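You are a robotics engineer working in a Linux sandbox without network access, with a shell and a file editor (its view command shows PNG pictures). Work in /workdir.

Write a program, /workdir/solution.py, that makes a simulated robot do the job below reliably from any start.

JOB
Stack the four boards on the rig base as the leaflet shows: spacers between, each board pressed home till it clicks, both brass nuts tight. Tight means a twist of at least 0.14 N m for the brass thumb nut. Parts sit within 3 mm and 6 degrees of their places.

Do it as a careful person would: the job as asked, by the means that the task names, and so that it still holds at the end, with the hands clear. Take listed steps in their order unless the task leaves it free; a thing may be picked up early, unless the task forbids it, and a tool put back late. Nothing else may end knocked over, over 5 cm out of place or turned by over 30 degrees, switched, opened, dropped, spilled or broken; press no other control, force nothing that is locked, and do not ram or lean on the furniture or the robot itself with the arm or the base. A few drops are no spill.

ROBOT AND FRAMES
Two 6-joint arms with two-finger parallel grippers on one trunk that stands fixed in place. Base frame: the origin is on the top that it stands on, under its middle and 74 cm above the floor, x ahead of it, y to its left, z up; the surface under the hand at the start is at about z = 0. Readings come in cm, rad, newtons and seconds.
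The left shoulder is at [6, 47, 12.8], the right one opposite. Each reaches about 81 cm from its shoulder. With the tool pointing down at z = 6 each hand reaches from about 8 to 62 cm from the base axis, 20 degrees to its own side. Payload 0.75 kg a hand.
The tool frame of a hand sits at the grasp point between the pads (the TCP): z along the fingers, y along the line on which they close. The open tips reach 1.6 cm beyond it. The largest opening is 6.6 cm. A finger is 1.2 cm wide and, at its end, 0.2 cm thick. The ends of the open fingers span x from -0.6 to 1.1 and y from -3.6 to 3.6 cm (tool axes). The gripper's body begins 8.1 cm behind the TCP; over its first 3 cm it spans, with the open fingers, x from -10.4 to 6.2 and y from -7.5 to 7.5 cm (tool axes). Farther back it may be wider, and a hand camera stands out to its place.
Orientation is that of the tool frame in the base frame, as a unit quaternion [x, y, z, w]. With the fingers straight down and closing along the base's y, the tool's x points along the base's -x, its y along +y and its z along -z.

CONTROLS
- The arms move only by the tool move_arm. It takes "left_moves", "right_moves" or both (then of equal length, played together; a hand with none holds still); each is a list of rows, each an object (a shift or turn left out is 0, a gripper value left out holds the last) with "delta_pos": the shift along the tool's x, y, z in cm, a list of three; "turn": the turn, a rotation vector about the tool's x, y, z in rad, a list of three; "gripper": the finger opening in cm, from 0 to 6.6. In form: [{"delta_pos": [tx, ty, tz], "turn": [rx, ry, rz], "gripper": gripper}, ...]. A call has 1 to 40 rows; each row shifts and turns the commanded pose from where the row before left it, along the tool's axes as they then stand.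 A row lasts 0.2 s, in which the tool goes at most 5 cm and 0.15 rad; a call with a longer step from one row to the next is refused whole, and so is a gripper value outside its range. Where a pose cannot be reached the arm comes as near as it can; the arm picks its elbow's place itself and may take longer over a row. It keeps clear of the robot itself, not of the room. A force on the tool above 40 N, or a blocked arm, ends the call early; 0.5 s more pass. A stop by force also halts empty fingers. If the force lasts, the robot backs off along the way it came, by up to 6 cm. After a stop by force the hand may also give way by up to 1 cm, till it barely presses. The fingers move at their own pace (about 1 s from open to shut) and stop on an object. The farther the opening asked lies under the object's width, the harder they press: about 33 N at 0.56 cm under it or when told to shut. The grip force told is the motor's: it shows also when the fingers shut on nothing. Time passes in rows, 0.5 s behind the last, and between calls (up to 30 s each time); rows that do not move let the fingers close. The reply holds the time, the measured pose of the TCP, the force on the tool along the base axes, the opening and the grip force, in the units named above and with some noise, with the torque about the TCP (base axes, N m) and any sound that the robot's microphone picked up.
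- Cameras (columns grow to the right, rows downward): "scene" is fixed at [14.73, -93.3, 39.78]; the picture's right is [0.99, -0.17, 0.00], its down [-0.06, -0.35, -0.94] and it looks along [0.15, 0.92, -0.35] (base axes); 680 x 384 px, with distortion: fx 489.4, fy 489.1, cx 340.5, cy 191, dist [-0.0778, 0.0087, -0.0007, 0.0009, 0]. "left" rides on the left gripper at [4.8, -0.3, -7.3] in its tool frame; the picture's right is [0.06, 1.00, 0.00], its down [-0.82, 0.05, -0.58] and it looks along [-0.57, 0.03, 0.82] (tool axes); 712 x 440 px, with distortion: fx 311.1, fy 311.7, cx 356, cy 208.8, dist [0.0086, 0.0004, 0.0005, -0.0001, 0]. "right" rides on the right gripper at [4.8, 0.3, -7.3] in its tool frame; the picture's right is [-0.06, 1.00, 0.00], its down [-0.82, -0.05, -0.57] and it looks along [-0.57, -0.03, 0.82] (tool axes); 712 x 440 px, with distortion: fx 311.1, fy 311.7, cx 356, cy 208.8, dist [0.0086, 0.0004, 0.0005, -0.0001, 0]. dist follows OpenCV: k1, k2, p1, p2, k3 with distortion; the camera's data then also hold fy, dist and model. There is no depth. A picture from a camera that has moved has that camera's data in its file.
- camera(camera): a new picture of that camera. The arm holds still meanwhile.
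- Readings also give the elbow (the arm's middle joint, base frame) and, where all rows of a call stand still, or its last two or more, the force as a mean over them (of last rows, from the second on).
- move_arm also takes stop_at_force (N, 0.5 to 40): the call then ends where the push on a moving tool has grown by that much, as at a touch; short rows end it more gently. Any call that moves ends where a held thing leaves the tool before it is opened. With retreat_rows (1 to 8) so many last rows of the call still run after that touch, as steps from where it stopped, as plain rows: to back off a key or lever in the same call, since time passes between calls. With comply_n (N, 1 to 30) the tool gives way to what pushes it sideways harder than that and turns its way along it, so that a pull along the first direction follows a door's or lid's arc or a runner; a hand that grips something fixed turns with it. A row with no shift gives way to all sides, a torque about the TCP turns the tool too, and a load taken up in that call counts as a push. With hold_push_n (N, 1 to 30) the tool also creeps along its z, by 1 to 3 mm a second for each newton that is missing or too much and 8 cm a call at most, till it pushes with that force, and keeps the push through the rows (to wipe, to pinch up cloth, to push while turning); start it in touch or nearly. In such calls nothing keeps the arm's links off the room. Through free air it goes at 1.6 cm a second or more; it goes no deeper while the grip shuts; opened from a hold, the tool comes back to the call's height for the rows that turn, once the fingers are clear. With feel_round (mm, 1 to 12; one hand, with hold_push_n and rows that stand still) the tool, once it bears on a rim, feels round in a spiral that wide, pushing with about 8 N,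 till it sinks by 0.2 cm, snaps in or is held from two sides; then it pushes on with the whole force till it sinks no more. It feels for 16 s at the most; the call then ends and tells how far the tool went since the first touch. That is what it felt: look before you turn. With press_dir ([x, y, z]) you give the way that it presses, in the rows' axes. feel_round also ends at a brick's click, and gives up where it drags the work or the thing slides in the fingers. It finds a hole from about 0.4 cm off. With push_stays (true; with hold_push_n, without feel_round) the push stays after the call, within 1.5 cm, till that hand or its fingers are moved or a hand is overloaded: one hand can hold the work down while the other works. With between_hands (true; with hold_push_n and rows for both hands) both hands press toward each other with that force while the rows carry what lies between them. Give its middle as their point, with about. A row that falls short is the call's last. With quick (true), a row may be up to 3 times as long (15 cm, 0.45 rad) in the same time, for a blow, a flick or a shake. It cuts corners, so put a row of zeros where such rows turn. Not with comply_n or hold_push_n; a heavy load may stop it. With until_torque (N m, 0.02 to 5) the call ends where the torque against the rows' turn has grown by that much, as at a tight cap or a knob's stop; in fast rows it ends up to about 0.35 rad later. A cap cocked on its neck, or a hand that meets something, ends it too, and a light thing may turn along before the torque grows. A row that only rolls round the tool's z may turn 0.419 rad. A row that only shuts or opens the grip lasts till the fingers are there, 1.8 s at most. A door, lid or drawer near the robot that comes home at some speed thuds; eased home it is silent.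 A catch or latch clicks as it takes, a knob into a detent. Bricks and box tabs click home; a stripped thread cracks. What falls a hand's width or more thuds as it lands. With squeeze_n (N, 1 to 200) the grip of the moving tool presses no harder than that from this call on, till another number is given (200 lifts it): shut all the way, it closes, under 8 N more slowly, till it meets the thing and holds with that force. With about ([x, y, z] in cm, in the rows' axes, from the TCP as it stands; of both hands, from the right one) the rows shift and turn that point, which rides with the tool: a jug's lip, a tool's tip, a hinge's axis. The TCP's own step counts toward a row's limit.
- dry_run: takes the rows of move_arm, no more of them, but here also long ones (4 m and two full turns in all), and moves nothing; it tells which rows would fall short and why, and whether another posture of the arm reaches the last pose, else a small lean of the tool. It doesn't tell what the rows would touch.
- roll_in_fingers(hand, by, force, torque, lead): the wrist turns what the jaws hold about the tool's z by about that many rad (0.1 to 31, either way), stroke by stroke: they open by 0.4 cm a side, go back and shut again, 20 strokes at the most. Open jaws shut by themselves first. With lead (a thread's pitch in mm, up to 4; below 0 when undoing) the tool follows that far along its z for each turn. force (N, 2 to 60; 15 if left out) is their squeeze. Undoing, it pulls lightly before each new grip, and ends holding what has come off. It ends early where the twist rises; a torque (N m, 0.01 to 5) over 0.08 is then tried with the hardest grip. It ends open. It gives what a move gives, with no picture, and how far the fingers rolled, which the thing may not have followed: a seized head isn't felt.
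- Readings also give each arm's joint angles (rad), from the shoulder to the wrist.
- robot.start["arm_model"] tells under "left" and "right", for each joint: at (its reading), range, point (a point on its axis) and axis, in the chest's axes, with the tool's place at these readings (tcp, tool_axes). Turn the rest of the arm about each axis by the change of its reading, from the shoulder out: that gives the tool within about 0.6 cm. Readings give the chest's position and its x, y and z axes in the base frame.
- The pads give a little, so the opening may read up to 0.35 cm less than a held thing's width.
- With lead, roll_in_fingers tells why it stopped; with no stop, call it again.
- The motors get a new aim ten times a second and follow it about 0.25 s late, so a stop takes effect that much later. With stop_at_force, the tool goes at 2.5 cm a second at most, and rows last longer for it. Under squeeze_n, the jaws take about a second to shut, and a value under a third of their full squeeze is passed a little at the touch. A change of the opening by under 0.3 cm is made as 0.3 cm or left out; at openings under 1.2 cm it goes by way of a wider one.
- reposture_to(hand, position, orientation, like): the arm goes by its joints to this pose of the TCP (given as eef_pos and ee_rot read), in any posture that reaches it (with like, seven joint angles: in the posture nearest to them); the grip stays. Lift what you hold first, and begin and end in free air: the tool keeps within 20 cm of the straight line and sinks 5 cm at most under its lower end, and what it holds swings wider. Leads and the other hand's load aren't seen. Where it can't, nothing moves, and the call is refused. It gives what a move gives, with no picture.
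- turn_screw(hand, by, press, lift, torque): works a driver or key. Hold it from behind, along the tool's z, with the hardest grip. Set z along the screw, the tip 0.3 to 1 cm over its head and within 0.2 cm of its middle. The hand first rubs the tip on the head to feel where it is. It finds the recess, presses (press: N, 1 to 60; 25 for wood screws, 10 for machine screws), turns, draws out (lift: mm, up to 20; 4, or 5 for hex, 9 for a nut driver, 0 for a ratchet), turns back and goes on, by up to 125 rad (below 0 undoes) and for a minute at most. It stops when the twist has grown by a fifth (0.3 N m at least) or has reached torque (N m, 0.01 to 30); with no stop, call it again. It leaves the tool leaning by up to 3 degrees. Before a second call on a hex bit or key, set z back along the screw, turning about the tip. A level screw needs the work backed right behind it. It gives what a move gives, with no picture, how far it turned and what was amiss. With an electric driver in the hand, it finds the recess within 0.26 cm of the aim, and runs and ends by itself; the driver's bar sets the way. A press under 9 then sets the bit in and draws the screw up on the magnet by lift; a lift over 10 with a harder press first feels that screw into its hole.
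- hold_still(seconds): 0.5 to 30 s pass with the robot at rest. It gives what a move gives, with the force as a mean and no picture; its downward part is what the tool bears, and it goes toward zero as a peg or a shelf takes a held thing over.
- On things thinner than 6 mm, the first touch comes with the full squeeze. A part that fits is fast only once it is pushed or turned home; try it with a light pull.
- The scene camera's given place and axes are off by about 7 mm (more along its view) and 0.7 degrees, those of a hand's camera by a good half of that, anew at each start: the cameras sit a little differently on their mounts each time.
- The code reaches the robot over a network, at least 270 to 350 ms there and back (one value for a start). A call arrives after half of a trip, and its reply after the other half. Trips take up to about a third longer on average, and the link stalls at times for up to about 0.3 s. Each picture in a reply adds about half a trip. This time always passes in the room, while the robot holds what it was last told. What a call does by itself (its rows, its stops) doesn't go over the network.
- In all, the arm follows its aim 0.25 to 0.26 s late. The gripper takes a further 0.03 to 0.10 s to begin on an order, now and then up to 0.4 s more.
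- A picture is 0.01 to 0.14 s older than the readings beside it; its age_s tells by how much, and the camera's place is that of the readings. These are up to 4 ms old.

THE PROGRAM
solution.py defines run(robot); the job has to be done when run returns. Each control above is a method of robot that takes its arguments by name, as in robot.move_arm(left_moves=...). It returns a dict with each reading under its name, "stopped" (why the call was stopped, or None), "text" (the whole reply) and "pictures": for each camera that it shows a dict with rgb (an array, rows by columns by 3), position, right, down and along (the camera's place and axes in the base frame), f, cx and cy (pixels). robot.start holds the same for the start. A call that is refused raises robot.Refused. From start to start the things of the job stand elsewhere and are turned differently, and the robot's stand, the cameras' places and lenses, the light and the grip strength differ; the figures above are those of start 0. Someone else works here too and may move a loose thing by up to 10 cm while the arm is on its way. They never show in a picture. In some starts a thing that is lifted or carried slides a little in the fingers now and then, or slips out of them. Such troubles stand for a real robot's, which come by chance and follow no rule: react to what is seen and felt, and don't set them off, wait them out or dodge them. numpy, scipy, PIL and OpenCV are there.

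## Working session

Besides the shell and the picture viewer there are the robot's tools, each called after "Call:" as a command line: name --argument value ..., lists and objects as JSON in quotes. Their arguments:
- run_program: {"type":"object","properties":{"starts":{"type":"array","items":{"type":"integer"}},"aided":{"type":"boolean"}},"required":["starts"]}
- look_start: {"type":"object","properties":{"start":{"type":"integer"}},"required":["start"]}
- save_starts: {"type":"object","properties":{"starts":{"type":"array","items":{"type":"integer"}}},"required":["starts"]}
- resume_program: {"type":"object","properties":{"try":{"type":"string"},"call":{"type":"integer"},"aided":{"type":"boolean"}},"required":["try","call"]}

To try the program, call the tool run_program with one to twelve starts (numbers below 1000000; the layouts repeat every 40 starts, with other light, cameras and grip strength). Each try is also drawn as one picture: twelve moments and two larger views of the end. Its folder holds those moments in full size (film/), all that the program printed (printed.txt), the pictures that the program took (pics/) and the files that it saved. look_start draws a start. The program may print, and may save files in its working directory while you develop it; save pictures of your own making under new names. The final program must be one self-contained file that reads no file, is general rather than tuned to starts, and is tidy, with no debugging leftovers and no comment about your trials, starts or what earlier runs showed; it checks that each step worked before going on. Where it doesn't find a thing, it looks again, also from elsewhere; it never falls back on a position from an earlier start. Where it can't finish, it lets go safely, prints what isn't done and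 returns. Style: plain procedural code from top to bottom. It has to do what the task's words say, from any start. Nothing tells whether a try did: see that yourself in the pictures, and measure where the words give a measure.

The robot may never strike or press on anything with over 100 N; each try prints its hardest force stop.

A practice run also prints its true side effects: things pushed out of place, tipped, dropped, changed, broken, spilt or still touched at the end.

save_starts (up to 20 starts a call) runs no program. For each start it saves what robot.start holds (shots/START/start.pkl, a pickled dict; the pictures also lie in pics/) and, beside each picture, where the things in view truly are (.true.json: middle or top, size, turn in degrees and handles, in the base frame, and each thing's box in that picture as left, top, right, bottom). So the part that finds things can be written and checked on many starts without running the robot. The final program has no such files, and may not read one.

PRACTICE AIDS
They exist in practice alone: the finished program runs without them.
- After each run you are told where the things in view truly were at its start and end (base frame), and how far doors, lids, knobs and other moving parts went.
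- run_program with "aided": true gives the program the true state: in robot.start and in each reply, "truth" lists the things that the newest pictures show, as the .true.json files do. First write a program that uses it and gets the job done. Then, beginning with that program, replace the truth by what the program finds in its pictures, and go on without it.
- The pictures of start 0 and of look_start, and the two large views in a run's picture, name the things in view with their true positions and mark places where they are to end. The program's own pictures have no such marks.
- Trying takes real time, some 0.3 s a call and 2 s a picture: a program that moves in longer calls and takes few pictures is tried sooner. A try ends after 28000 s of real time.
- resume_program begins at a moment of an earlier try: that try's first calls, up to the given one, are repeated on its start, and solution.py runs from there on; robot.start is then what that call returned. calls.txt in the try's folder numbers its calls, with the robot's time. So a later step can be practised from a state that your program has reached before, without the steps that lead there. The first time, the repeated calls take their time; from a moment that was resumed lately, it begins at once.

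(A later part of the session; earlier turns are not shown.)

```bash
cd /workdir && cat src/c_move.py
```

```text
# ---------------------------------------------------------------- moving

def correction(links, numbers):
    """The pose that takes a read tool pose to the true one: each joint has an offset and sags under its load."""
    T = np.eye(4)
    for axis, point, angle in zip(links[0], links[1], numbers[:6] + numbers[12:] * links[2]):
        turn = rot(axis * angle)
        T = T @ pose(point - turn @ point, turn)
    return T


def read_pose(reply, arm):
    return pose(reply[arm + "_eef_pos"], Rotation.from_quat(reply[arm + "_ee_rot"]).as_matrix())


def note(reply):
    S["reply"], S["opening"], S["read"] = reply, reply["right_opening"], read_pose(reply, "right")
    S["q"] = np.array(reply["right_joint angles"])[JOINTS]
    S["links"] = link_data(S["q"])
    S["clicks"] += "snap" in reply.get("heard", "")
    return reply


def tool():
    return correction(S["links"], S["numbers"]) @ S["read"]


def polar(T):
    """Bearing and distance from the shoulder, height, and the hand's yaw as the wrist can reach it."""
    dx, dy = T[:2, 3] - S["shoulder"][:2]
    bearing = np.arctan2(dy, dx)
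    return np.array([bearing, np.hypot(dx, dy), T[2, 3], bearing + wrap(np.arctan2(-T[0, 1], T[1, 1]) - bearing)])


def joints_for(goal):
    """The joint readings at which the tool truly stands at goal, or None if it is out of reach."""
    bearing, _, _, yaw = polar(goal)
    q, limits = np.array([bearing, 0.3, 1.4, 0, 1.6, bearing - yaw]), np.array(S["arm"]["range"])[JOINTS]
    for _ in range(25):
        miss = gap(goal, correction(link_data(q), S["numbers"]) @ chain(q)[2])
        if np.abs(miss).max() < 1e-3:
            return q if (q > limits[:, 0] + 0.08).all() and (q < limits[:, 1] - 0.08).all() and q[2] > 0.3 else None
        step = np.linalg.lstsq(jacobian(q), miss, rcond=None)[0]
        q = q + step / max(1, 2 * np.abs(step).max())
    return None


def reachable(goal):
    """Whether the arm can take this pose, with the gripper clear of the arm's foot and of the mast."""
    q = joints_for(goal)
    if q is None:
        return False
    points = carry(chain(q)[2], BODY)
    from_foot, from_mast = (np.hypot(*(points[:, :2] - post[:2]).T) for post in (S["shoulder"], S["chest"][:3, 3]))
    clear_of_foot = (from_foot + np.maximum(points[:, 2] - FOOT_TOP, 0)).min() > FOOT_R and from_foot[0] > FOOT_R + 1.2
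    return clear_of_foot and from_mast.min() > MAST_R


def within_reach(goal):
    """The goal, leant outward about the fingertips as little as it takes to reach it."""
    bearing = polar(goal)[0]
    for lean in np.arange(0, 0.9, 0.08):
        leant = nudge(goal, np.r_[0, 0, 0, lean * np.sin(bearing), -lean * np.cos(bearing), 0])
        if joints_for(leant) is not None:
            return leant
    raise Failed("a place is out of reach")


def sweep(start, end, pace):
    """Poses from start to end, round the shoulder, at most pace cm apart and eased in and out."""
    a, b = polar(start), polar(end)
    upright = rot(-a[3] * Z) @ start[:3, :3]
    tilt = rotvec(rot(-b[3] * Z) @ end[:3, :3] @ upright.T)
    length = np.linalg.norm((b - a)[:3] * [max(a[1], b[1]), 1, 1])
    count = int(1.3 * max(length / pace, (abs(b[3] - a[3]) + np.linalg.norm(tilt)) / 0.14)) + 1
    poses = []
    for t in np.arange(1, count + 1) / count:
        t -= 0.28 * np.sin(2 * np.pi * t) / (2 * np.pi)
        bearing, distance, height, yaw = a + t * (b - a)
        place = S["shoulder"][:2] + distance * np.array([np.cos(bearing), np.sin(bearing)])
        poses.append(pose([*place, height], rot(yaw * Z) @ rot(t * tilt) @ upright))
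    return poses


def rows_along(poses):
    steps = [inverse(a) @ b for a, b in zip(poses, poses[1:])]
    return [{"delta_pos": step[:3, 3].tolist(), "turn": rotvec(step[:3, :3]).tolist()} for step in steps]


def holds(kind):
    return -0.45 < S["opening"] - 2 * (ROUND[kind]["r"] if kind in ROUND else BOARD_HALF[0]) < 0.2


def move(robot, rows, **options):
    reply = note(robot.move_arm(right_moves=rows, **options))
    if reply["stopped"]:  # the command is now the measured pose, below which the arm sags
        S["aim"] = S["q"] + FRICTION * [0, 1, 0, 0, 0, 0]
    if S["load"] and not holds(S["load"]):
        S["load"] = None
        raise Lost("a part left the fingers")
    return reply


def trail():
    """How far each joint still lags behind the angle at which it would come to rest."""
    return np.clip(S["aim"] - S["q"], -FRICTION, FRICTION)


def travel(robot, goals, pace=4.0, opening=None):
    """Go through these true poses, to within some millimetres. Tells whether it got there."""
    path, q, lag = [S["read"]], S["q"], trail()
    for goal in goals:
        before, q = q, joints_for(goal)
        if q is None:
            raise Failed("a place is out of reach")
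        lag = np.clip(lag + q - before, -FRICTION, FRICTION)
        aim = nudge(inverse(correction(link_data(q), S["numbers"])) @ goal, jacobian(q) @ (lag - trail()))
        path += sweep(path[-1], aim, pace)
    rows = rows_along(path) + [{}]
    if opening is not None:
        rows[0]["gripper"] = opening
    for first in range(0, len(rows), 40):
        reply = move(robot, rows[first:first + 40])
        if reply["stopped"] or "out of reach" in reply["text"]:
            return False
    S["aim"] = S["q"] + lag
    return True


def raised(T, height):
    """A hand pose lifted by height and, if it is close to the arm's shoulder, also drawn away from that."""
    bearing, distance, _, _ = polar(T)
    outward = max(SHOULDER_R - distance, 0) * min(height / 8, 1)
    return pose([outward * np.cos(bearing), outward * np.sin(bearing), height]) @ T


def fly(robot, goal, opening=None):
    """Go to a true pose by way of a height at which the hand and its load clear the rods."""
    for _ in range(4):
        way = [within_reach(raised(T, SAFE - T[2, 3])) for T in (tool(), goal) if T[2, 3] < SAFE - 0.5]
        if travel(robot, way + [goal], opening=opening):
            return
        if S["reply"]["stopped"]:  # it has met something, and would meet it again
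            break
        if tool()[2, 3] < SAFE - 0.5:
            creep(robot, tool() @ pose(-3 * Z))
        else:  # from the middle of its reach the arm has a better way
            creep(robot, pose([26, -26, SAFE + 2], tool()[:3, :3]), 2.5)
    raise Failed("the arm was stopped on its way")


def creep(robot, goal, pace=1.5, **options):
    """A short, straight move to a true pose, with allowance for the friction in each joint that turns about."""
    before, slopes = S["q"], jacobian(S["q"])
    ahead = link_data(before + np.clip(np.linalg.solve(slopes, gap(goal, tool())), -0.4, 0.4))
    step = gap(inverse(correction(ahead, S["numbers"])) @ goal, S["read"])
    change = np.linalg.solve(slopes, step)
    lag = np.where(np.abs(change) > 0.0006, np.sign(change) * FRICTION, trail())
    step = step + slopes @ (lag - trail())
    count = int(max(np.linalg.norm(step[:3]) / pace, np.linalg.norm(step[3:]) / 0.08)) + 1
    reply = move(robot, rows_along([nudge(S["read"], step * k / count) for k in range(count + 1)]) + [{}], **options)
    if not reply["stopped"]:
        S["aim"] = lag + np.where((S["q"] - before) * np.sign(change) > 0.002, S["q"], before + change)
    return reply


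def settle(robot, goal, within, tries=8):
    """Creep to a true pose till the hand is about that near to it sideways, or meets something."""
    for k in range(tries):
        miss = gap(goal, tool())
        if np.hypot(*miss[:2]) < within + 0.015 * k and abs(miss[2]) < 0.2 or creep(robot, goal)["stopped"]:
            return


def rise(robot, height):
    """Lift the hand, and see that it has got there."""
    goal = raised(tool(), height)
    for _ in range(4):
        creep(robot, goal, 2.0)
        if tool()[2, 3] > goal[2, 3] - 0.7:
            return
    raise Failed("the hand could not be lifted")


def press_down(robot, force, rows=3, **options):
    """Sink straight down till the hand pushes with this force."""
    return move(robot, [{}] * rows, hold_push_n=force, press_dir=(-S["read"][2, :3]).tolist(), **options)


def set_fingers(robot, opening):
    S["load"] = None
    return move(robot, [{"gripper": opening}])


def park_left_arm(robot):
    for _ in range(3):
        here = read_pose(S["reply"], "left")
        if here[1, 3] > 33:
            return
        aside = gap(hand([28, 42, max(here[2, 3], 23)]), here)
        note(robot.move_arm(left_moves=rows_along([nudge(here, aside * t) for t in np.linspace(0, 1, 22)])))
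    raise Failed("the left arm could not be moved aside")


# ---------------------------------------------------------------- looking

def true_camera(view, numbers):
    return correction(view["links"], numbers) @ view["given"] @ inverse(S["mount"]) @ nudge(S["mount"], numbers[6:12])


def clear_of_fingers(view, margin):
    clear = np.zeros(view["rgb"].shape[:2], np.uint8)
    clear[4:-4, 4:-4] = 1
    for s in (-1, 1):
        corners = project(view, nudge(S["mount"], S["numbers"][6:12]), (FINGER + view["opening"] / 2 * Y) * [1, s, 1])
        hull = cv2.convexHull(np.vstack([corners, [view["cx"] + s * 1500, 1500]]).astype(np.int32))
        cv2.fillConvexPoly(clear, hull, 0)
        cv2.polylines(clear, [hull], True, 0, 2 * margin)
    return clear


def given_camera(picture):
    u, _, vt = np.linalg.svd(np.stack([picture["right"], picture["down"], picture["along"]], 1))
    return pose(picture["position"], u @ vt)


def look(robot):
    reply = robot.camera(camera="right")
    S["clicks"] += "snap" in reply.get("heard", "")
    view = dict(reply["pictures"]["right"])
    view.update(rgb=view["rgb"].astype(np.float32), given=given_camera(view), links=S["links"], opening=S["opening"])
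    view["camera"] = true_camera(view, S["numbers"])
    view["tool"] = correction(S["links"], S["numbers"]) @ view["given"] @ inverse(S["mount"])
    view["clear"] = clear_of_fingers(view, 5 if S["calibrated"] else 22)
    return view


def top_view(view, height, scale, centre=None, half=30.0):
    """The picture as seen from straight above on the plane at this height, with scale px to the cm.
    Gives it (rows along x, columns along y), where it is valid, and the x and y of its first pixel."""
    camera = view["camera"]
    centre = camera[:2, 3] + 0.35 * half * camera[:2, 2] if centre is None else np.array(centre[:2])
    steps = np.arange(-half, half, 1 / scale)
    grid = np.stack(np.meshgrid(centre[0] + steps, centre[1] + steps, [height], indexing="ij"), -1)[:, :, 0]
    pixels, rays = project(view, camera, grid), grid - camera[:3, 3]
    steep = -rays[..., 2] > 0.62 * np.linalg.norm(rays, axis=-1)
    valid = is_clear(view, pixels) & steep & (rays @ camera[:3, 2] > 1)
    return sample(view["rgb"], pixels), valid, centre - half


def peaks(score, count, spacing):
    tops = np.argwhere((score >= cv2.dilate(score, np.ones((spacing, spacing)))) & (score > 0))
    return tops[np.argsort(-score[tuple(tops.T)])[:count]]


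def inside(x, y, half):
    return (np.abs(x) <= half[0]) & (np.abs(y) <= half[1])


def base_pattern(x, y):
    """Where the bare rig is bright (1) and dark (-1): the pale frame round the black board."""
    return inside(x, y, np.add(RIG_HALF, 1)) - 2 * inside(x, y, RIG_HALF)


def board_pattern(x, y):
    """Where any of the boards is bright (1) and dark (-1): its bare ends and corners, and its two headers."""
    headers = inside(x - 2.5, y, (0.3, 2.7)) | inside(x + 2.5, y, (0.3, 1.4))
    return 1 * (inside(x, y, BOARD_HALF) & (np.abs(y) > np.where(x < -2, 1.6, 3))) - headers


def seek_pattern(view, pattern, height, count):
    """The likeliest places (x, y, yaw) of a pattern that lies at this height."""
    scale, yaws, scores = 4, np.radians(np.arange(-180, 180, 7.5)), []
    image, valid, corner = top_view(view, height, scale)
    both = np.dstack([np.log(12 + image.max(2)) * valid, valid]).astype(np.float32)
    x, y = np.mgrid[-8 * scale:8 * scale + 1, -8 * scale:8 * scale + 1] / scale
    for yaw in yaws:
        signs = pattern(x * np.cos(yaw) + y * np.sin(yaw), y * np.cos(yaw) - x * np.sin(yaw))
        bright, dark = (cv2.filter2D(both, -1, mask / mask.sum(), borderType=cv2.BORDER_CONSTANT)
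                        for mask in (signs == 1, signs == -1))
        contrast = bright[..., 0] / (bright[..., 1] + 1e-3) - dark[..., 0] / (dark[..., 1] + 1e-3)
        scores.append(contrast * np.clip(2 * np.minimum(bright[..., 1], dark[..., 1]) - 0.7, 0, 1))
    return [(*(corner + top / scale), yaws[np.argmax([score[tuple(top)] for score in scores])])
            for top in peaks(np.max(scores, 0), count, 2 * scale + 1)]


# ---------------------------------------------------------------- the rig and the calibration

def stack_top():
    return RIG_TOP + S["level"] * LEVEL


def looking_at(place, height, yaw, lean=0.0, ahead=0.38):
    """The hand pose at this height whose camera sees the place at an angle ahead of the fingers' direction."""
    T = hand([0, 0, height], yaw, lean)
    eye, ray = carry(T, S["mount"][:3, 3] + S["numbers"][6:9]), T[:3, :3] @ [-np.sin(ahead), 0, np.cos(ahead)]
    T[:2, 3] = (place - eye - ray * (place[2] - eye[2]) / ray[2])[:2]
    return T


def look_down_on(robot, place):
    """A picture from above of a place on the table and its surroundings, as steep as the arm's reach allows."""
    bearing = polar(pose(place))[0]
    for height, lean, ahead in [(24, 0, 0.2), (20, 0, 0.2), (18, -0.2, 0.3), (20, 0.1, 0.3),
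                                (17, 0.2, 0.3), (15, 0.35, 0.3), (15, 0.5, 0.35)]:
        goal = looking_at(place, height, bearing, lean, ahead)
        if reachable(goal):
            break
    fly(robot, within_reach(goal), OPEN)
    return look(robot)


def guess_rig(view):
    """Rough poses of the rig, by its top board if it has one. The bare rig has its front toward the robot."""
    if S["level"]:
        return [flat(*found) for found in seek_pattern(view, board_pattern, stack_top() + 0.6, 2)]
    return [flat(x, y, wrap(2 * yaw) / 2) for x, y, yaw in seek_pattern(view, base_pattern, RIG_TOP, 4)]


def find_rig(view):
    """The bare rig, without help from the calibration."""
    slack, reaches = [1, 1, 1.5, 0.05, 0.05, 0.1], (10, 7, 5, 3, 2, 2)
    fits = [fit_outline(view, view["camera"], rig_outline(), guess @ flat(0, 0, turn), slack, reaches)
            for guess in guess_rig(view) for turn in (-0.06, 0.06)]
    return max((fit for fit in fits if fit[1] > 0.6 and fit[2] > 90), key=lambda fit: fit[2], default=None)


def add_sighting(view, fit):
    """Add a fit of the rig to the calibration, which is chosen so that all pictures show the rig in one place."""
    lever = np.eye(6)
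    lever[:3, 3:] = -np.cross(np.eye(3), fit[0][:3, 3] - view["camera"][:3, 3])
    spread = np.linalg.inv(fit[3].T @ fit[3] + 1e-3 * np.eye(6))
    spread += lever @ np.diag([0.02 ** 2] * 3 + [0.0008 ** 2] * 3) @ lever.T
    spread += np.diag(np.square([0, 0, 0.02, 0.005, 0.005, 0]))
    S["sightings"].append((view, inverse(view["camera"]) @ fit[0], np.linalg.cholesky(np.linalg.inv(spread)).T))

    def misses(unknowns):
        numbers, rig = unknowns[:18], flat(*unknowns[18:])
        rows = [weight @ gap(true_camera(shot, numbers) @ seen, rig) for shot, seen, weight in S["sightings"]]
        return np.concatenate([numbers / NUMBER_SPREAD] + rows)

    start = np.r_[S["numbers"], S["rig"][:2, 3], yaw_of(S["rig"])]
    best = least_squares(misses, start, loss="soft_l1", x_scale=np.r_[NUMBER_SPREAD, 0.3, 0.3, 0.02], max_nfev=15).x
    S["numbers"], S["rig"] = best[:18], flat(*best[18:])
    trace("calibration", len(S["sightings"]), np.sqrt(np.mean(misses(best)[18:] ** 2)), np.abs(misses(best)[18:]).max())


def calibrate(robot):
    """Find the rig, then look at it from all sides and fit the joints' offsets and the camera's place."""
    for x, y in product((33, 42, 24), (-20, -8, -32, 4)):
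        fly(robot, within_reach(looking_at(np.array([x, y, 0.0]), 24, 0, ahead=0.3)), OPEN)
        view = look(robot)
        fit = find_rig(view)
        if fit:
            break
    else:
        raise Failed("the rig base was not found")
    S["rig"], views = flat(*fit[0][:2, 3], yaw_of(fit[0])), [view]
    add_sighting(view, fit)
    for height, yaw, lean in RIG_VIEWS:
        goal = looking_at(carry(S["rig"], RIG_TOP * Z), height, yaw, lean)
        if joints_for(goal) is None:
            continue
        fly(robot, goal)
        view = look(robot)
        views.append(view)
        fit = fit_outline(view, view["camera"], rig_outline(), S["rig"],
                          [0.7, 0.7, 0.7, 0.04, 0.04, 0.05], (12, 8, 5, 3, 2, 2))
        fit = fit if fit[1] > 0.6 and fit[2] > 60 else find_rig(view)
        if fit:
            add_sighting(view, fit)
    if len(S["sightings"]) < 6:
        raise Failed("the rig base was not seen well enough")
    S["calibrated"] = True
    for view in views:
        view["camera"] = true_camera(view, S["numbers"])
        view["clear"] = clear_of_fingers(view, 5)
    return views


def begin(robot):
    start = robot.start
    S.clear()
    S.update(numbers=np.zeros(18), sightings=[], calibrated=False, parts=[], missed=[], level=0, load=None, clicks=0)
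    S["arm"] = start["arm_model"]["right"]
    S["chest"] = pose(np.round(start["chest position"], 1), np.array(start["chest axes"]).T)
    S["shoulder"] = carry(S["chest"], S["arm"]["point"][1])
    note(start)
    S["aim"], S["mount"] = S["q"], inverse(S["read"]) @ given_camera(start["pictures"]["right"])
```

```bash
cd /workdir && cat src/d_find.py src/e_job.py
```

```text
# ---------------------------------------------------------------- finding the loose parts

def round_about(image, radius):
    """The image as seen from each pixel in eight directions, radius px away."""
    shifts = [np.float32([[1, 0, radius * np.cos(a)], [0, 1, radius * np.sin(a)]]) for a in np.arange(8) * np.pi / 4]
    return np.stack([cv2.warpAffine(image, shift, image.shape[1::-1], borderMode=cv2.BORDER_REPLICATE)
                     for shift in shifts])


def seek_holes(view, height, centre=None, half=26.0):
    """The x and y of the darkest small holes at this height, and how dark each is against its rim."""
    scale = 10
    image, valid, corner = top_view(view, height, scale, centre, half)
    image = cv2.GaussianBlur(np.log(image[..., :2].mean(2) + 12), (0, 0), 1.0)
    depth = np.sort(round_about(image, 0.44 * scale), 0)[:3].mean(0) - image
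    tops = peaks(depth * cv2.erode(valid.astype(np.uint8), np.ones((11, 11))) - 0.08, 70, scale + 1)
    return corner + tops / scale, depth[tuple(tops.T)]


def colours_at(view, points):
    pixels = project(view, view["camera"], points)
    return sample(view["rgb"], pixels)[0][is_clear(view, pixels)[0]]


def contrast(view, kind, place, inner, outer):
    """How much a ring on a part stands out from a level one round it, if it is white (spacer) or brass (nut)."""
    rings = carry(place, circle(0, inner, GREY, 12)[:, :3]), circle(place[:3, 3], outer, GREY, 12)[:, :3]
    face, beyond = (np.log(12 + colours_at(view, ring)) for ring in rings)
    if min(len(face), len(beyond)) < 12:
        return 0
    (red, green, blue), paler = face.T, face - np.median(beyond, 0)
    if kind == "spacer":
        return 2 * np.sort((face - beyond)[:, 2])[5] * (abs(np.median(red - blue)) < 0.55)
    golden, glinting = (red - blue > 0.4) & (red - green < 0.55) & (paler[:, 0] > -0.8), paler[:, 1] > 0.15
    return np.sort(np.linalg.norm(face - beyond, axis=1))[3] * ((golden | glinting).sum() > 7)


def seek_round(view, kind):
    """Spacers or nuts that stand on the table, by their bore and their face: (pose, score) of each."""
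    size, found = ROUND[kind], []
    for (x, y), depth in zip(*seek_holes(view, size["high"])):
        rim = contrast(view, kind, flat(x, y, 0, size["high"]), size["r"] - 0.17, size["r"] + 0.2)
        if rim > 0.08 and in_work_area(flat(x, y, 0), 7):
            place, share, _, _ = fit_outline(view, view["camera"], round_outline(kind), flat(x, y, 0),
                                             [0.2, 0.2, 0, 0, 0, 0], (3, 2, 1.5))
            score = share * np.sqrt(min(depth, 4 * rim) * min(depth, rim))
            if share > (0.45 if kind == "spacer" else 0.65) and score > 0.27 and not on_rig(place):
                found.append((place, score))
    return found


def find_round(view, kind, near):
    """From close by, the pose of a spacer or nut that stands within 2 cm of near, or None. Where glare or shade
    blurs its contour, its top face serves."""
    holes, slack = seek_holes(view, near[2, 3] + ROUND[kind]["high"], near[:3, 3], 2.0)[0], [0.3, 0.3, 0.05, 0, 0, 0]
    guesses = [flat(x, y, 0, near[2, 3]) for x, y in [near[:2, 3], *holes[:4]]]
    contours = [fit_contour(view, kind, guess, slack) for guess in guesses]
    faces = [fit_outline(view, view["camera"], round_outline(kind), guess, slack, (8, 5, 4, 3)) for guess in guesses]
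    for fits, least in ((contours, 0.55), (faces, 0.7)):
        place, share, count, _ = max(fits, key=lambda fit: fit[2])
        trace("round", share, count, place[:3, 3] - near[:3, 3])
        if share > least and count > 38 * least:
            return flat(*place[:2, 3], 0, near[2, 3])
    return None


def colour_names(view, points):
    return ["white" if rgb.min() > 0.55 * rgb.max() else ["red", "green", "blue"][rgb.argmax()]
            for rgb in colours_at(view, points) if rgb.max() > 35 and np.ptp(rgb) + rgb.max() > 75]


def colour_of(view, board):
    """The colour of a board at this pose, or None if its face there is not of one colour."""
    names = colour_names(view, carry(board, [[x, y, 0] for x in (-1.6, 0.3, 2.4) for y in (-4.6, -3.4, 3.4, 4.6)]))
    return next((name for name in ORDER if names.count(name) >= 7), None)


def seek_boards(view):
    """The pose of each board that lies on the table, by its colour: found by its two holes or where it was before."""
    holes, fits = seek_holes(view, BOARD_LYING)[0], []
    guesses = [(part["place"], (12, 8)) for part in S["parts"] if part["kind"] in ORDER]
    for a, b in np.argwhere(np.abs(np.linalg.norm(holes[:, None] - holes, axis=2) - 2 * HOLE_Y) < 0.25):
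        dx, dy = holes[b] - holes[a]
        guesses.append((flat(*(holes[a] + holes[b]) / 2, np.arctan2(-dx, dy), BOARD_LYING) @ pose(-HOLE_X * X), ()))
    for guess, reaches in guesses:
        colour = colour_of(view, guess)
        if colour in ORDER[S["level"]:] and not on_rig(guess):
            place, share, count, _ = fit_outline(view, view["camera"], board_outline(colour), guess,
                                                 [0.2, 0.2, 0.15, 0.01, 0.01, 0.03], (*reaches, 5, 3, 2, 2))
            if share > 0.75 and count > 70:
                fits.append((count, colour, flat(*place[:2, 3], yaw_of(place), BOARD_LYING)))
    return {colour: place for _, colour, place in sorted(fits, key=lambda fit: fit[0])}


def on_rig(place):
    return (np.abs(carry(inverse(S["rig"]), place[:3, 3])[:2]) < PLATE_HALF).all()


def in_work_area(place, wider=0.0):
    behind, beside = gap(place, S["rig"])[:2]
    return behind < WORK_AREA[0] and abs(beside) < WORK_AREA[1] + wider


def enter(kind, place, score=1.0):
    """Put a loose part on the list, in the stead of what was listed for it before."""
    S["parts"] = [part for part in S["parts"] if part["kind"] != kind or kind in ROUND and apart(part, place) > 0.5]
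    S["parts"].append(dict(kind=kind, place=place, score=score))
    return S["parts"][-1]


def note_parts(view):
    """List what this picture shows on the table, but for the holes of larger parts that look like smaller ones."""
    for colour, place in seek_boards(view).items():
        enter(colour, place)
    for kind in ROUND:
        for place, score in seek_round(view, kind):
            enter(kind, place, score)
    covers = [part for part in S["parts"] if part["kind"] != "spacer"]
    S["parts"] = [part for part in S["parts"] if part["kind"] in ORDER or
                  all(apart(cover, part["place"]) > 0 for cover in covers if cover["kind"] != part["kind"])]


def apart(part, place):
    """How far a place lies outside a part's footprint."""
    x, y, _ = np.abs(carry(inverse(part["place"]), place[:3, 3]))
    if part["kind"] in ROUND:
        return np.hypot(x, y) - ROUND[part["kind"]]["r"]
    half = PLATE_HALF if part["kind"] == "rig" else BOARD_HALF
    return max(x - half[0], y - half[1])


def edge_score(view, kind, place, shifts):
    """How well the contour of a spacer or nut lies on edges of any colour, from 0 to 1, at each shift from place."""
    eye = carry(inverse(place), view["camera"][:3, 3])
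    outline = contour(kind, eye)
    outward = np.cross(outline[:, 3:6], eye)
    outward *= (0.09 * np.sign((outward * outline[:, 6:9]).sum(1)) / np.linalg.norm(outward, axis=1))[:, None]
    pixels = [project(view, view["camera"], carry(place, outline[:, :3] + step) + shifts[:, None])
              for step in (-outward, outward)]
    change = np.log(12 + sample(view["rgb"], pixels[1])) - np.log(12 + sample(view["rgb"], pixels[0]))
    edge = np.linalg.norm(change, axis=2) / np.where(outline[:, 9] < 0, 1.0, 0.4)  # a bore's edge is the starker one
    return (np.minimum(edge, 1) * is_clear(view, pixels[1])).mean(1)


def fit_resting(view, kind, spot, tilts):
    """Of all the ways in which a spacer or nut can rest near this spot at one of these tilts, the one that fits the
    picture best; in doubt it stands upright. Gives the pose of its middle, and its score."""
    size, steps, fits = ROUND[kind], np.arange(-1.4, 1.41, 0.1), []
    middle, shifts = pose((size["high"] + size["hem"]) / 2 * Z), np.array(list(product(steps, steps, [0])))
    for tilt in tilts:
        height = 0.93 * size["r"] * np.sin(tilt) + (size["high"] - size["hem"]) / 2 * abs(np.cos(tilt))
        for heading in np.arange(36 if 0 < tilt < np.pi else 1) * np.pi / 18:
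            place = spot @ flat(0, 0, heading, height if tilt else middle[2, 3]) @ pose(axes=rot(tilt * Y))
            score = edge_score(view, kind, place @ inverse(middle), shifts)
            fits.append((pose(shifts[score.argmax()]) @ place, score.max() + 0.02 * (tilt == 0)))
    return max(fits, key=lambda fit: fit[1])


def seek_fallen(view, kind):
    """Spacers or nuts that have fallen over, where edges crowd on the bare table: (pose of its middle, score)."""
    radius, scale, table = ROUND[kind]["r"], 8, dict(view, clear=view["clear"].copy())
    hide(table, carry(S["rig"], box(PLATE_HALF, 0, PLATE_TOP)))
    hide(table, carry(S["rig"], box(RIG_HALF, 0, stack_top() + LEVEL)))
    image, valid, corner = top_view(table, radius, scale, half=22)
    image = cv2.GaussianBlur(np.log(image + 12), (0, 0), 1.0)
    dx, dy = np.gradient(image, axis=(0, 1)) * valid[..., None]
    xx, xy, yy = (cv2.GaussianBlur(m.sum(2), (0, 0), 0.7 * radius * scale) for m in (dx * dx, dx * dy, dy * dy))
    crowded = np.sqrt(np.maximum((xx + yy) / 2 - np.hypot((xx - yy) / 2, xy), 0))  # a straight edge counts for nothing
    crowded -= 2 * np.sort(round_about(crowded, (2 * radius + 0.6) * scale), 0)[3]
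    unlike_table = np.linalg.norm(image - np.median(image[valid], 0), axis=2)
    crowded *= np.sort(round_about(unlike_table, (radius + 1.2) * scale), 0)[5] < 0.7
    crowded *= cv2.erode(valid.astype(np.uint8), np.ones((2 * scale + 1,) * 2))
    spots = [flat(*(corner + top / scale), 0) for top in peaks(crowded - 0.015, 40, 2 * scale + 1)]
    spots = [spot for spot in spots if in_work_area(spot) and
             all(apart(part, spot) > 0.6 for part in S["parts"] if part["kind"] != "spacer")]
    fits = [fit_resting(table, kind, spot, ROUND[kind]["tilts"]) for spot in spots[:6]]
    return [(place, score) for place, score in fits
            if score > 0.66 and place[2, 2] < 0.9 and contrast(view, kind, place, 0.6 * radius, radius + 0.6) > 0.1]


def known(kind):
    return [part for part in S["parts"] if part["kind"] == kind]


def survey(robot):
    """Look over the table till all the parts are known."""
    for place in TABLE:
        if len(known("spacer")) >= 2 * len(ORDER) and len(known("nut")) >= 2 and all(map(known, ORDER)):
            return
        note_parts(look_down_on(robot, place))


# ---------------------------------------------------------------- picking up

def grip_of(kind):
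    """Where a part is taken: a point in the tool's frame, the same in the part's, and the fingers' opening."""
    if kind == "spacer":
        return np.array([0.45, 0, 0.95]), 1.0 * Z, 2.5
    if kind == "nut":
        return np.array([0.4, 0, 0.9]), 1.25 * Z, 3.8
    return np.array([0.4, 0, 0.7]), -0.08 * Z, OPEN


def across(board, near):
    """Of the two yaws at which the fingers close across a board, the one nearer to near."""
    return min(yaw_of(board) + np.array([1, -1]) * np.pi / 2, key=lambda yaw: abs(wrap(yaw - near)))


def grasp_pose(part, yaw, lean):
    in_tool, in_part, _ = grip_of(part["kind"])
    return hand(carry(part["place"], in_part), yaw, lean) @ pose(-in_tool)


def close_look(part, yaw, lean):
    """The hand pose from which a part is measured just before it is taken."""
    height, ahead = (7.0, 0.25) if part["kind"] in ROUND else (8.5, 0.46)
    return looking_at(carry(part["place"], grip_of(part["kind"])[1]), height, yaw, lean, ahead)


def finger_room(part, yaw):
    """How far the open fingertips stay from the part's neighbours."""
    others = [other for other in S["parts"] if other is not part] + [dict(kind="rig", place=S["rig"])]
    reach = grip_of(part["kind"])[2] / 2
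    spots = [flat(*part["place"][:2, 3], yaw) @ pose([x, s * (reach + y), 0])
             for s, x, y in product((-1, 1), (-0.8, 0.8), (0, 0.9))]
    return min(apart(other, spot) for other in others for spot in spots)


def hand_room(T, opening):
    """How far the fingers, the gripper's body and its camera stay from the stack and its rods."""
    finger = np.concatenate([np.linspace(FINGER[0], [x, 3.6, -5.5], 5) for x in (-2.9, 0, 2.3)]) + opening / 2 * Y
    body = [[x, y, -8.1] for x in (-2.9, 2.4) for y in (0, 2.5, 5, 7.5)]
    body += [[6.2, 1, -6.8], [4, 1, -6.8], [-7, 2.5, -10], [-10.4, 2.5, -10]]
    points = carry(inverse(S["rig"]) @ T, np.concatenate([np.vstack([finger, body]) * [1, s, 1] for s in (-1, 1)]))
    top = ROD_TOP + (1.2 if S["level"] == len(ORDER) else 0)
    return (np.abs(points) - [*RIG_HALF, top]).max(1).min()


def choose_grasp(part):
    """The hand's yaw and lean for a part: upright if it can reach, and clear of the neighbours and the stack."""
    (bearing, distance, _, _), opening = polar(part["place"]), grip_of(part["kind"])[2]
    if part["kind"] in ROUND:
        yaws = bearing + np.arange(-2.6, 2.61, 0.2)
    else:
        yaws = yaw_of(part["place"]) + np.array([1, -1]) * np.pi / 2
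    options = []
    for yaw in yaws:
        crowding = 8 * max(0, 0.7 - finger_room(part, yaw)) + (0.2 if distance > 17 else 6) * abs(wrap(yaw - bearing))
        for lean in np.arange(-0.5, 0.71, 0.1):
            room = min(hand_room(T(part, yaw, lean), opening) for T in (grasp_pose, close_look))
            options.append((crowding + 4 * max(0, 1.2 - room) + 6 * abs(lean), yaw, lean))
    for _, yaw, lean in sorted(options):
        grasp = grasp_pose(part, yaw, lean)
        poses = [grasp, lifted(grasp, 2.5)]
        if part["kind"] in ORDER:
            held = inverse(grasp) @ part["place"]
            poses += [hand_for(held, 0, height) for height in (ROD_TOP + 2.6, seat_of(part["kind"]))]
        if all(map(reachable, poses)):
            return yaw, lean
    raise Failed(f"the {part['kind']} lies out of reach")


def free_spot():
    """A place before the rig with room for the hand to work."""
    spots = [S["rig"] @ pose([-15, y, 0]) for y in (0, 4, -4, 8, -8)]
    return max(spots, key=lambda spot: min([4] + [apart(part, spot) for part in S["parts"]]))[:3, 3]


def ways_to_stand(kind, place, most):
    """Pairs of hand poses, the best first: to take a fallen spacer or nut, leant one way (by most at the most), and
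    to set it down, leant the other way. The last ones only move it, as it lies, to where there is more room."""
    heading, tilt = np.arctan2(place[1, 2], place[0, 2]), np.arccos(place[2, 2])
    grip = pose([-0.42, 0, min(0.8, place[2, 3] - 0.16) - TIP])
    standing = [*place[:2, 3], (ROUND[kind]["high"] + ROUND[kind]["hem"]) / 2 + 0.2]
    ways = [(heading, 1), (heading + np.pi, -1)] + [(heading, -1), (heading + np.pi, 1)] * (kind == "spacer")
    if tilt > 3:  # upside down, it can be taken from any side; this turn lays it on its edge, the next stands it up
        ways = product(polar(place)[0] + np.array([0, 0.8, -0.8, 1.6, -1.6]), (1, -1))
    for lean, turn, (yaw, way) in product((min(tilt / 2, most), 0.2), (0, 1, -1, 2, -2, 3), ways):
        yield (hand(place[:3, 3], yaw, -way * lean) @ grip,
               hand(standing, yaw + turn, way * min(tilt - lean, 0.68)) @ grip)
    for skew, lean, turn in product(np.radians([90, 0, 45, -45]), (0, 0.3, -0.3, 0.6, -0.6), (0, np.pi)):
        yaw = heading + skew + turn
        yield hand(place[:3, 3], yaw, lean) @ grip, hand(free_spot() + (place[2, 3] + 0.15) * Z, yaw, lean) @ grip


def has_room(T, opening):
    """Whether the hand can come down to a leaning pose, clear of the stack and of what stands behind it."""
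    with_wrist = [T @ pose(back * np.array([-0.6, 0, -1])) for back in (0, 2, 4)]
    behind = carry(T, BODY)[:, 0].max() - S["rig"][0, 3]
    return (all(hand_room(U, opening) > 0.5 for U in with_wrist) and behind < WORK_AREA[0] + 3 and
            all(reachable(lifted(T, height)) for height in (0, 1.9, 2.5)))


def tip_up(robot, kind, place, lean):
    """Take the spacer or nut whose middle lies at this pose, turn it toward upright and set it down. Tells where."""
    opening, spot = grip_of(kind)[2] + 0.5, place[:3, 3]
    for grasp, release in ways_to_stand(kind, place, lean):
        if has_room(grasp, opening) and has_room(release, opening):
            fly(robot, raised(grasp, 2.5), opening)
            grasp_at(robot, grasp, kind)
            if 0.8 < S["opening"] < opening - 0.5:
                rise(robot, 2.5)
                fly(robot, raised(release, 2.5))
                settle(robot, lifted(release, 0.8), 0.3, 3)
                creep(robot, release)
                spot = carry(release, Z)
            set_fingers(robot, opening)
            rise(robot, 3)
            break
    return spot


def stand_up(robot, kind, spot):
    """Tip up the spacer or nut that lies at this spot till it is seen to stand; the tries differ in view and lean."""
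    for aside, lean in ((0, 0.6), (-3, 0.6), (0, 0.2), (3, 0.2), (0, 0.6), (-3, 0.2)):
        view = look_down_on(robot, spot + aside * Y)
        note_parts(view)
        if known(kind):
            return
        near = [(place, score) for place, score in seek_fallen(view, kind) if np.linalg.norm(place[:3, 3] - spot) < 5]
        trace("fallen", [(f[0][:3, 3], f[0][:3, 2], round(f[1], 2)) for f in near])
        if near:
            spot = tip_up(robot, kind, max(near, key=lambda fit: fit[1])[0], lean)


def from_boards(part):
    """How far a part is from the nearest loose board; the nearest go first, to make room for the fingers."""
    return min([apart(board, part["place"]) for board in S["parts"] if board["kind"] in ORDER], default=0)


def next_part(robot, kind):
    """The part of this kind to take next. If none is known, seek it: first where parts went missing."""
    fallen, last = [], (S["missed"] or TABLE[:1])[-1]
    everywhere = sorted(TABLE, key=lambda place: np.linalg.norm(place - last))
    for places, least in ((S["missed"][::-1], 0.75), (everywhere, 0)):
        for place in places:
            if not known(kind):
                view = look_down_on(robot, place)
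                note_parts(view)
                fallen += seek_fallen(view, kind) if kind in ROUND and not known(kind) else []
        for place, score in sorted(fallen, key=lambda fit: -fit[1])[:5]:
            if score > least and not known(kind):
                stand_up(robot, kind, place[:3, 3])
    if not known(kind):
        raise Failed(f"no {kind} was found")
    return min(known(kind), key=lambda part: (part["score"] < 0.4, from_boards(part)))


def forget(part):
    S["parts"] = [other for other in S["parts"] if other is not part]


def grasp_at(robot, grasp, kind):
    """From just above, come down to this pose and shut the fingers. Tells whether they hold a part of this kind."""
    above = lifted(grasp, 1.6 if kind in ROUND else 2.2)
    travel(robot, [lifted(above, 0.3)])
    settle(robot, above, 0.1)
    if S["reply"]["stopped"]:
        return False
    creep(robot, grasp, 0.8, stop_at_force=25)
    settle(robot, grasp, 0.15, 1)
    set_fingers(robot, 0)
    return holds(kind)


def seek_again(robot, place):
    """Look from above at a place where a part went missing or may have been upset."""
    S["missed"].append(place[:3, 3] * [1, 1, 0])
    note_parts(look_down_on(robot, S["missed"][-1]))


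def pick(robot, kind):
    """Take a part of this kind from the table. Gives its pose in the tool's frame."""
    opening = grip_of(kind)[2]
    for _ in range(8):
        part = next_part(robot, kind)
        yaw, lean = choose_grasp(part)
        fly(robot, within_reach(close_look(part, yaw, lean)), opening)
        view = look(robot)
        place = find_round(view, kind, part["place"]) if kind in ROUND else seek_boards(view).get(kind)
        forget(part)
        resting, score = fit_resting(view, kind, part["place"], [0, np.pi]) if kind == "nut" else (pose(), 0)
        if resting[2, 2] < 0 and score > 0.8:  # from straight above, a nut that is upside down looks like any other
            part["place"] = pose(tip_up(robot, kind, resting, 0.6))
        elif place is not None and apart(part, place) < 0.6:
            part = enter(kind, place)
            if finger_room(part, yaw) < min(0.3, finger_room(part, choose_grasp(part)[0]) - 0.2):
                continue
            forget(part)
            if kind in ORDER:
                yaw = across(place, yaw)
            if grasp_at(robot, grasp_pose(part, yaw, lean), kind):
                S["load"], S["taken"] = kind, (part, tool())
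                held = inverse(tool()) @ (flat(*place[:2, 3], yaw) if kind in ROUND else place)
                held[1, 3] = 0
                rise(robot, 2.5)
                return held
            set_fingers(robot, opening)
            rise(robot, 2.5)
        trace("MISSED", kind)
        seek_again(robot, part["place"])
    raise Failed(f"the {kind} could not be picked up")


def put_back(robot):
    """Set the load down where it was taken."""
    part, grasp = S["taken"]
    fly(robot, raised(grasp, 3))
    creep(robot, lifted(grasp, 0.1), 0.8, stop_at_force=20)
    set_fingers(robot, grip_of(part["kind"])[2])
    rise(robot, 3)
    S["parts"].append(part)


# ---------------------------------------------------------------- the rig and the load, seen together

def hide(view, corners):
    cv2.fillConvexPoly(view["clear"], cv2.convexHull(project(view, view["camera"], corners).astype(np.int32)), 0)


def box(half, low, high):
    return np.array([[x * half[0], y * half[1], z] for x in (-1, 1) for y in (-1, 1) for z in (low, high)])


def refit_rig(view, guess, held):
    """Fits of the rig near a guess, by those of its edges that neither the stack nor the load hides."""
    view = dict(view, clear=view["clear"].copy())
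    if S["level"]:
        hide(view, carry(guess, box(np.add(BOARD_HALF, 0.1), RIG_TOP + LEVEL - 0.3, stack_top() + 0.5)))
    if S["load"]:
        size = ROUND.get(S["load"])
        hull = box([size["r"]] * 2, 0, size["high"]) if size else box(np.add(BOARD_HALF, 0.15), -1.2, HEADER_HIGH)
        hide(view, carry(view["tool"] @ held, hull))
    fits = [fit_outline(view, view["camera"], rig_outline(plate), guess, [0.5, 0.5, 0.1, 0, 0, 0.06], reaches)
            for plate in (True, False) for reaches in ((4, 3, 2, 2), (14, 9, 6, 4, 3, 2, 2))]
    trace("rig", [(round(float(f[1]), 2), f[2]) for f in fits], gap(max(fits, key=lambda fit: fit[2])[0], S["rig"]))
    return [fit for fit in fits if fit[1] > 0.6 and fit[2] > 35 or fit[1] > 0.8 and fit[2] > 20]


def track_rig(view, held=None, guesses=()):
    """Fit the rig anew, for it is light and shifts. Tells whether it was seen."""
    fits = [fit for guess in [S["rig"], *guesses] for fit in refit_rig(view, guess, held)]
    if fits:
        place = max(fits, key=lambda fit: fit[2])[0]
        S["rig"] = flat(*place[:2, 3], yaw_of(place))
    return bool(fits)


def locate_rig(robot):
    """With an empty hand, find the rig again, also if it has been moved: by its dark base or its top board."""
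    for shift in [(0, 0, 0), (-5, 8, 0), (-5, -8, 0), (5, 8, 0), (5, -8, 0)]:
        view = look_down_on(robot, carry(S["rig"], stack_top() * Z) + shift)
        if track_rig(view, None, guess_rig(view)):
            return
    raise Failed("the rig base was not found again")


def held_outline(kind, eye):
    """The edges of a spacer or nut that show between the fingers to a camera at eye."""
    size = ROUND[kind]
    rim, hem = (circle(z * Z, size["r"], np.zeros(3), 48) for z in (size["high"], size["hem"]))
    between, facing = np.abs(rim[:, 6]) > 0.55, rim[:, 6:8] @ eye[:2] > size["r"] + 0.6
    bore = circle(size["high"] * Z, size["bore"], np.zeros(3), 12)
    return np.vstack([rim[between], hem[between & facing], bore[:12 * (kind == "nut")]])


def track_load(view, held):
    """Fit the held part anew, for it may slide. Gives its pose in the tool's frame, and whether it was seen."""
    camera, kind = inverse(view["tool"]) @ view["camera"], S["load"]
    if kind in ORDER:
        guesses = [nudge(held, np.r_[0, 0, sink, 0, tilt, 0])
                   for sink in (0, 0.6, 1.3, -0.6) for tilt in (0, -0.13, 0.13, -0.26, 0.26)]
        fits = [fit_outline(view, camera, board_outline(kind), guess, [0.5, 0.1, 0.3, 0.04, 0.1, 0.04], reaches)
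                for guess in guesses for reaches in ((4, 3, 2, 2), (12, 8, 5, 3, 2, 2))]
    else:
        outline, slack = held_outline(kind, carry(inverse(held), camera[:3, 3])), [0.3, 0.1, 0.05, 0.01, 0.03, 0]
        fits = [fit_outline(view, camera, outline, pose(shift * X) @ held, slack, (4, 3, 2, 2))
                for shift in np.arange(-0.6, 0.61, 0.15)]
    place, share, _, _ = max(fits, key=lambda fit: fit[2])
    trace("load", share, max(fit[2] for fit in fits), gap(place, held))
    return (place, True) if share > 0.45 else (held, False)
```

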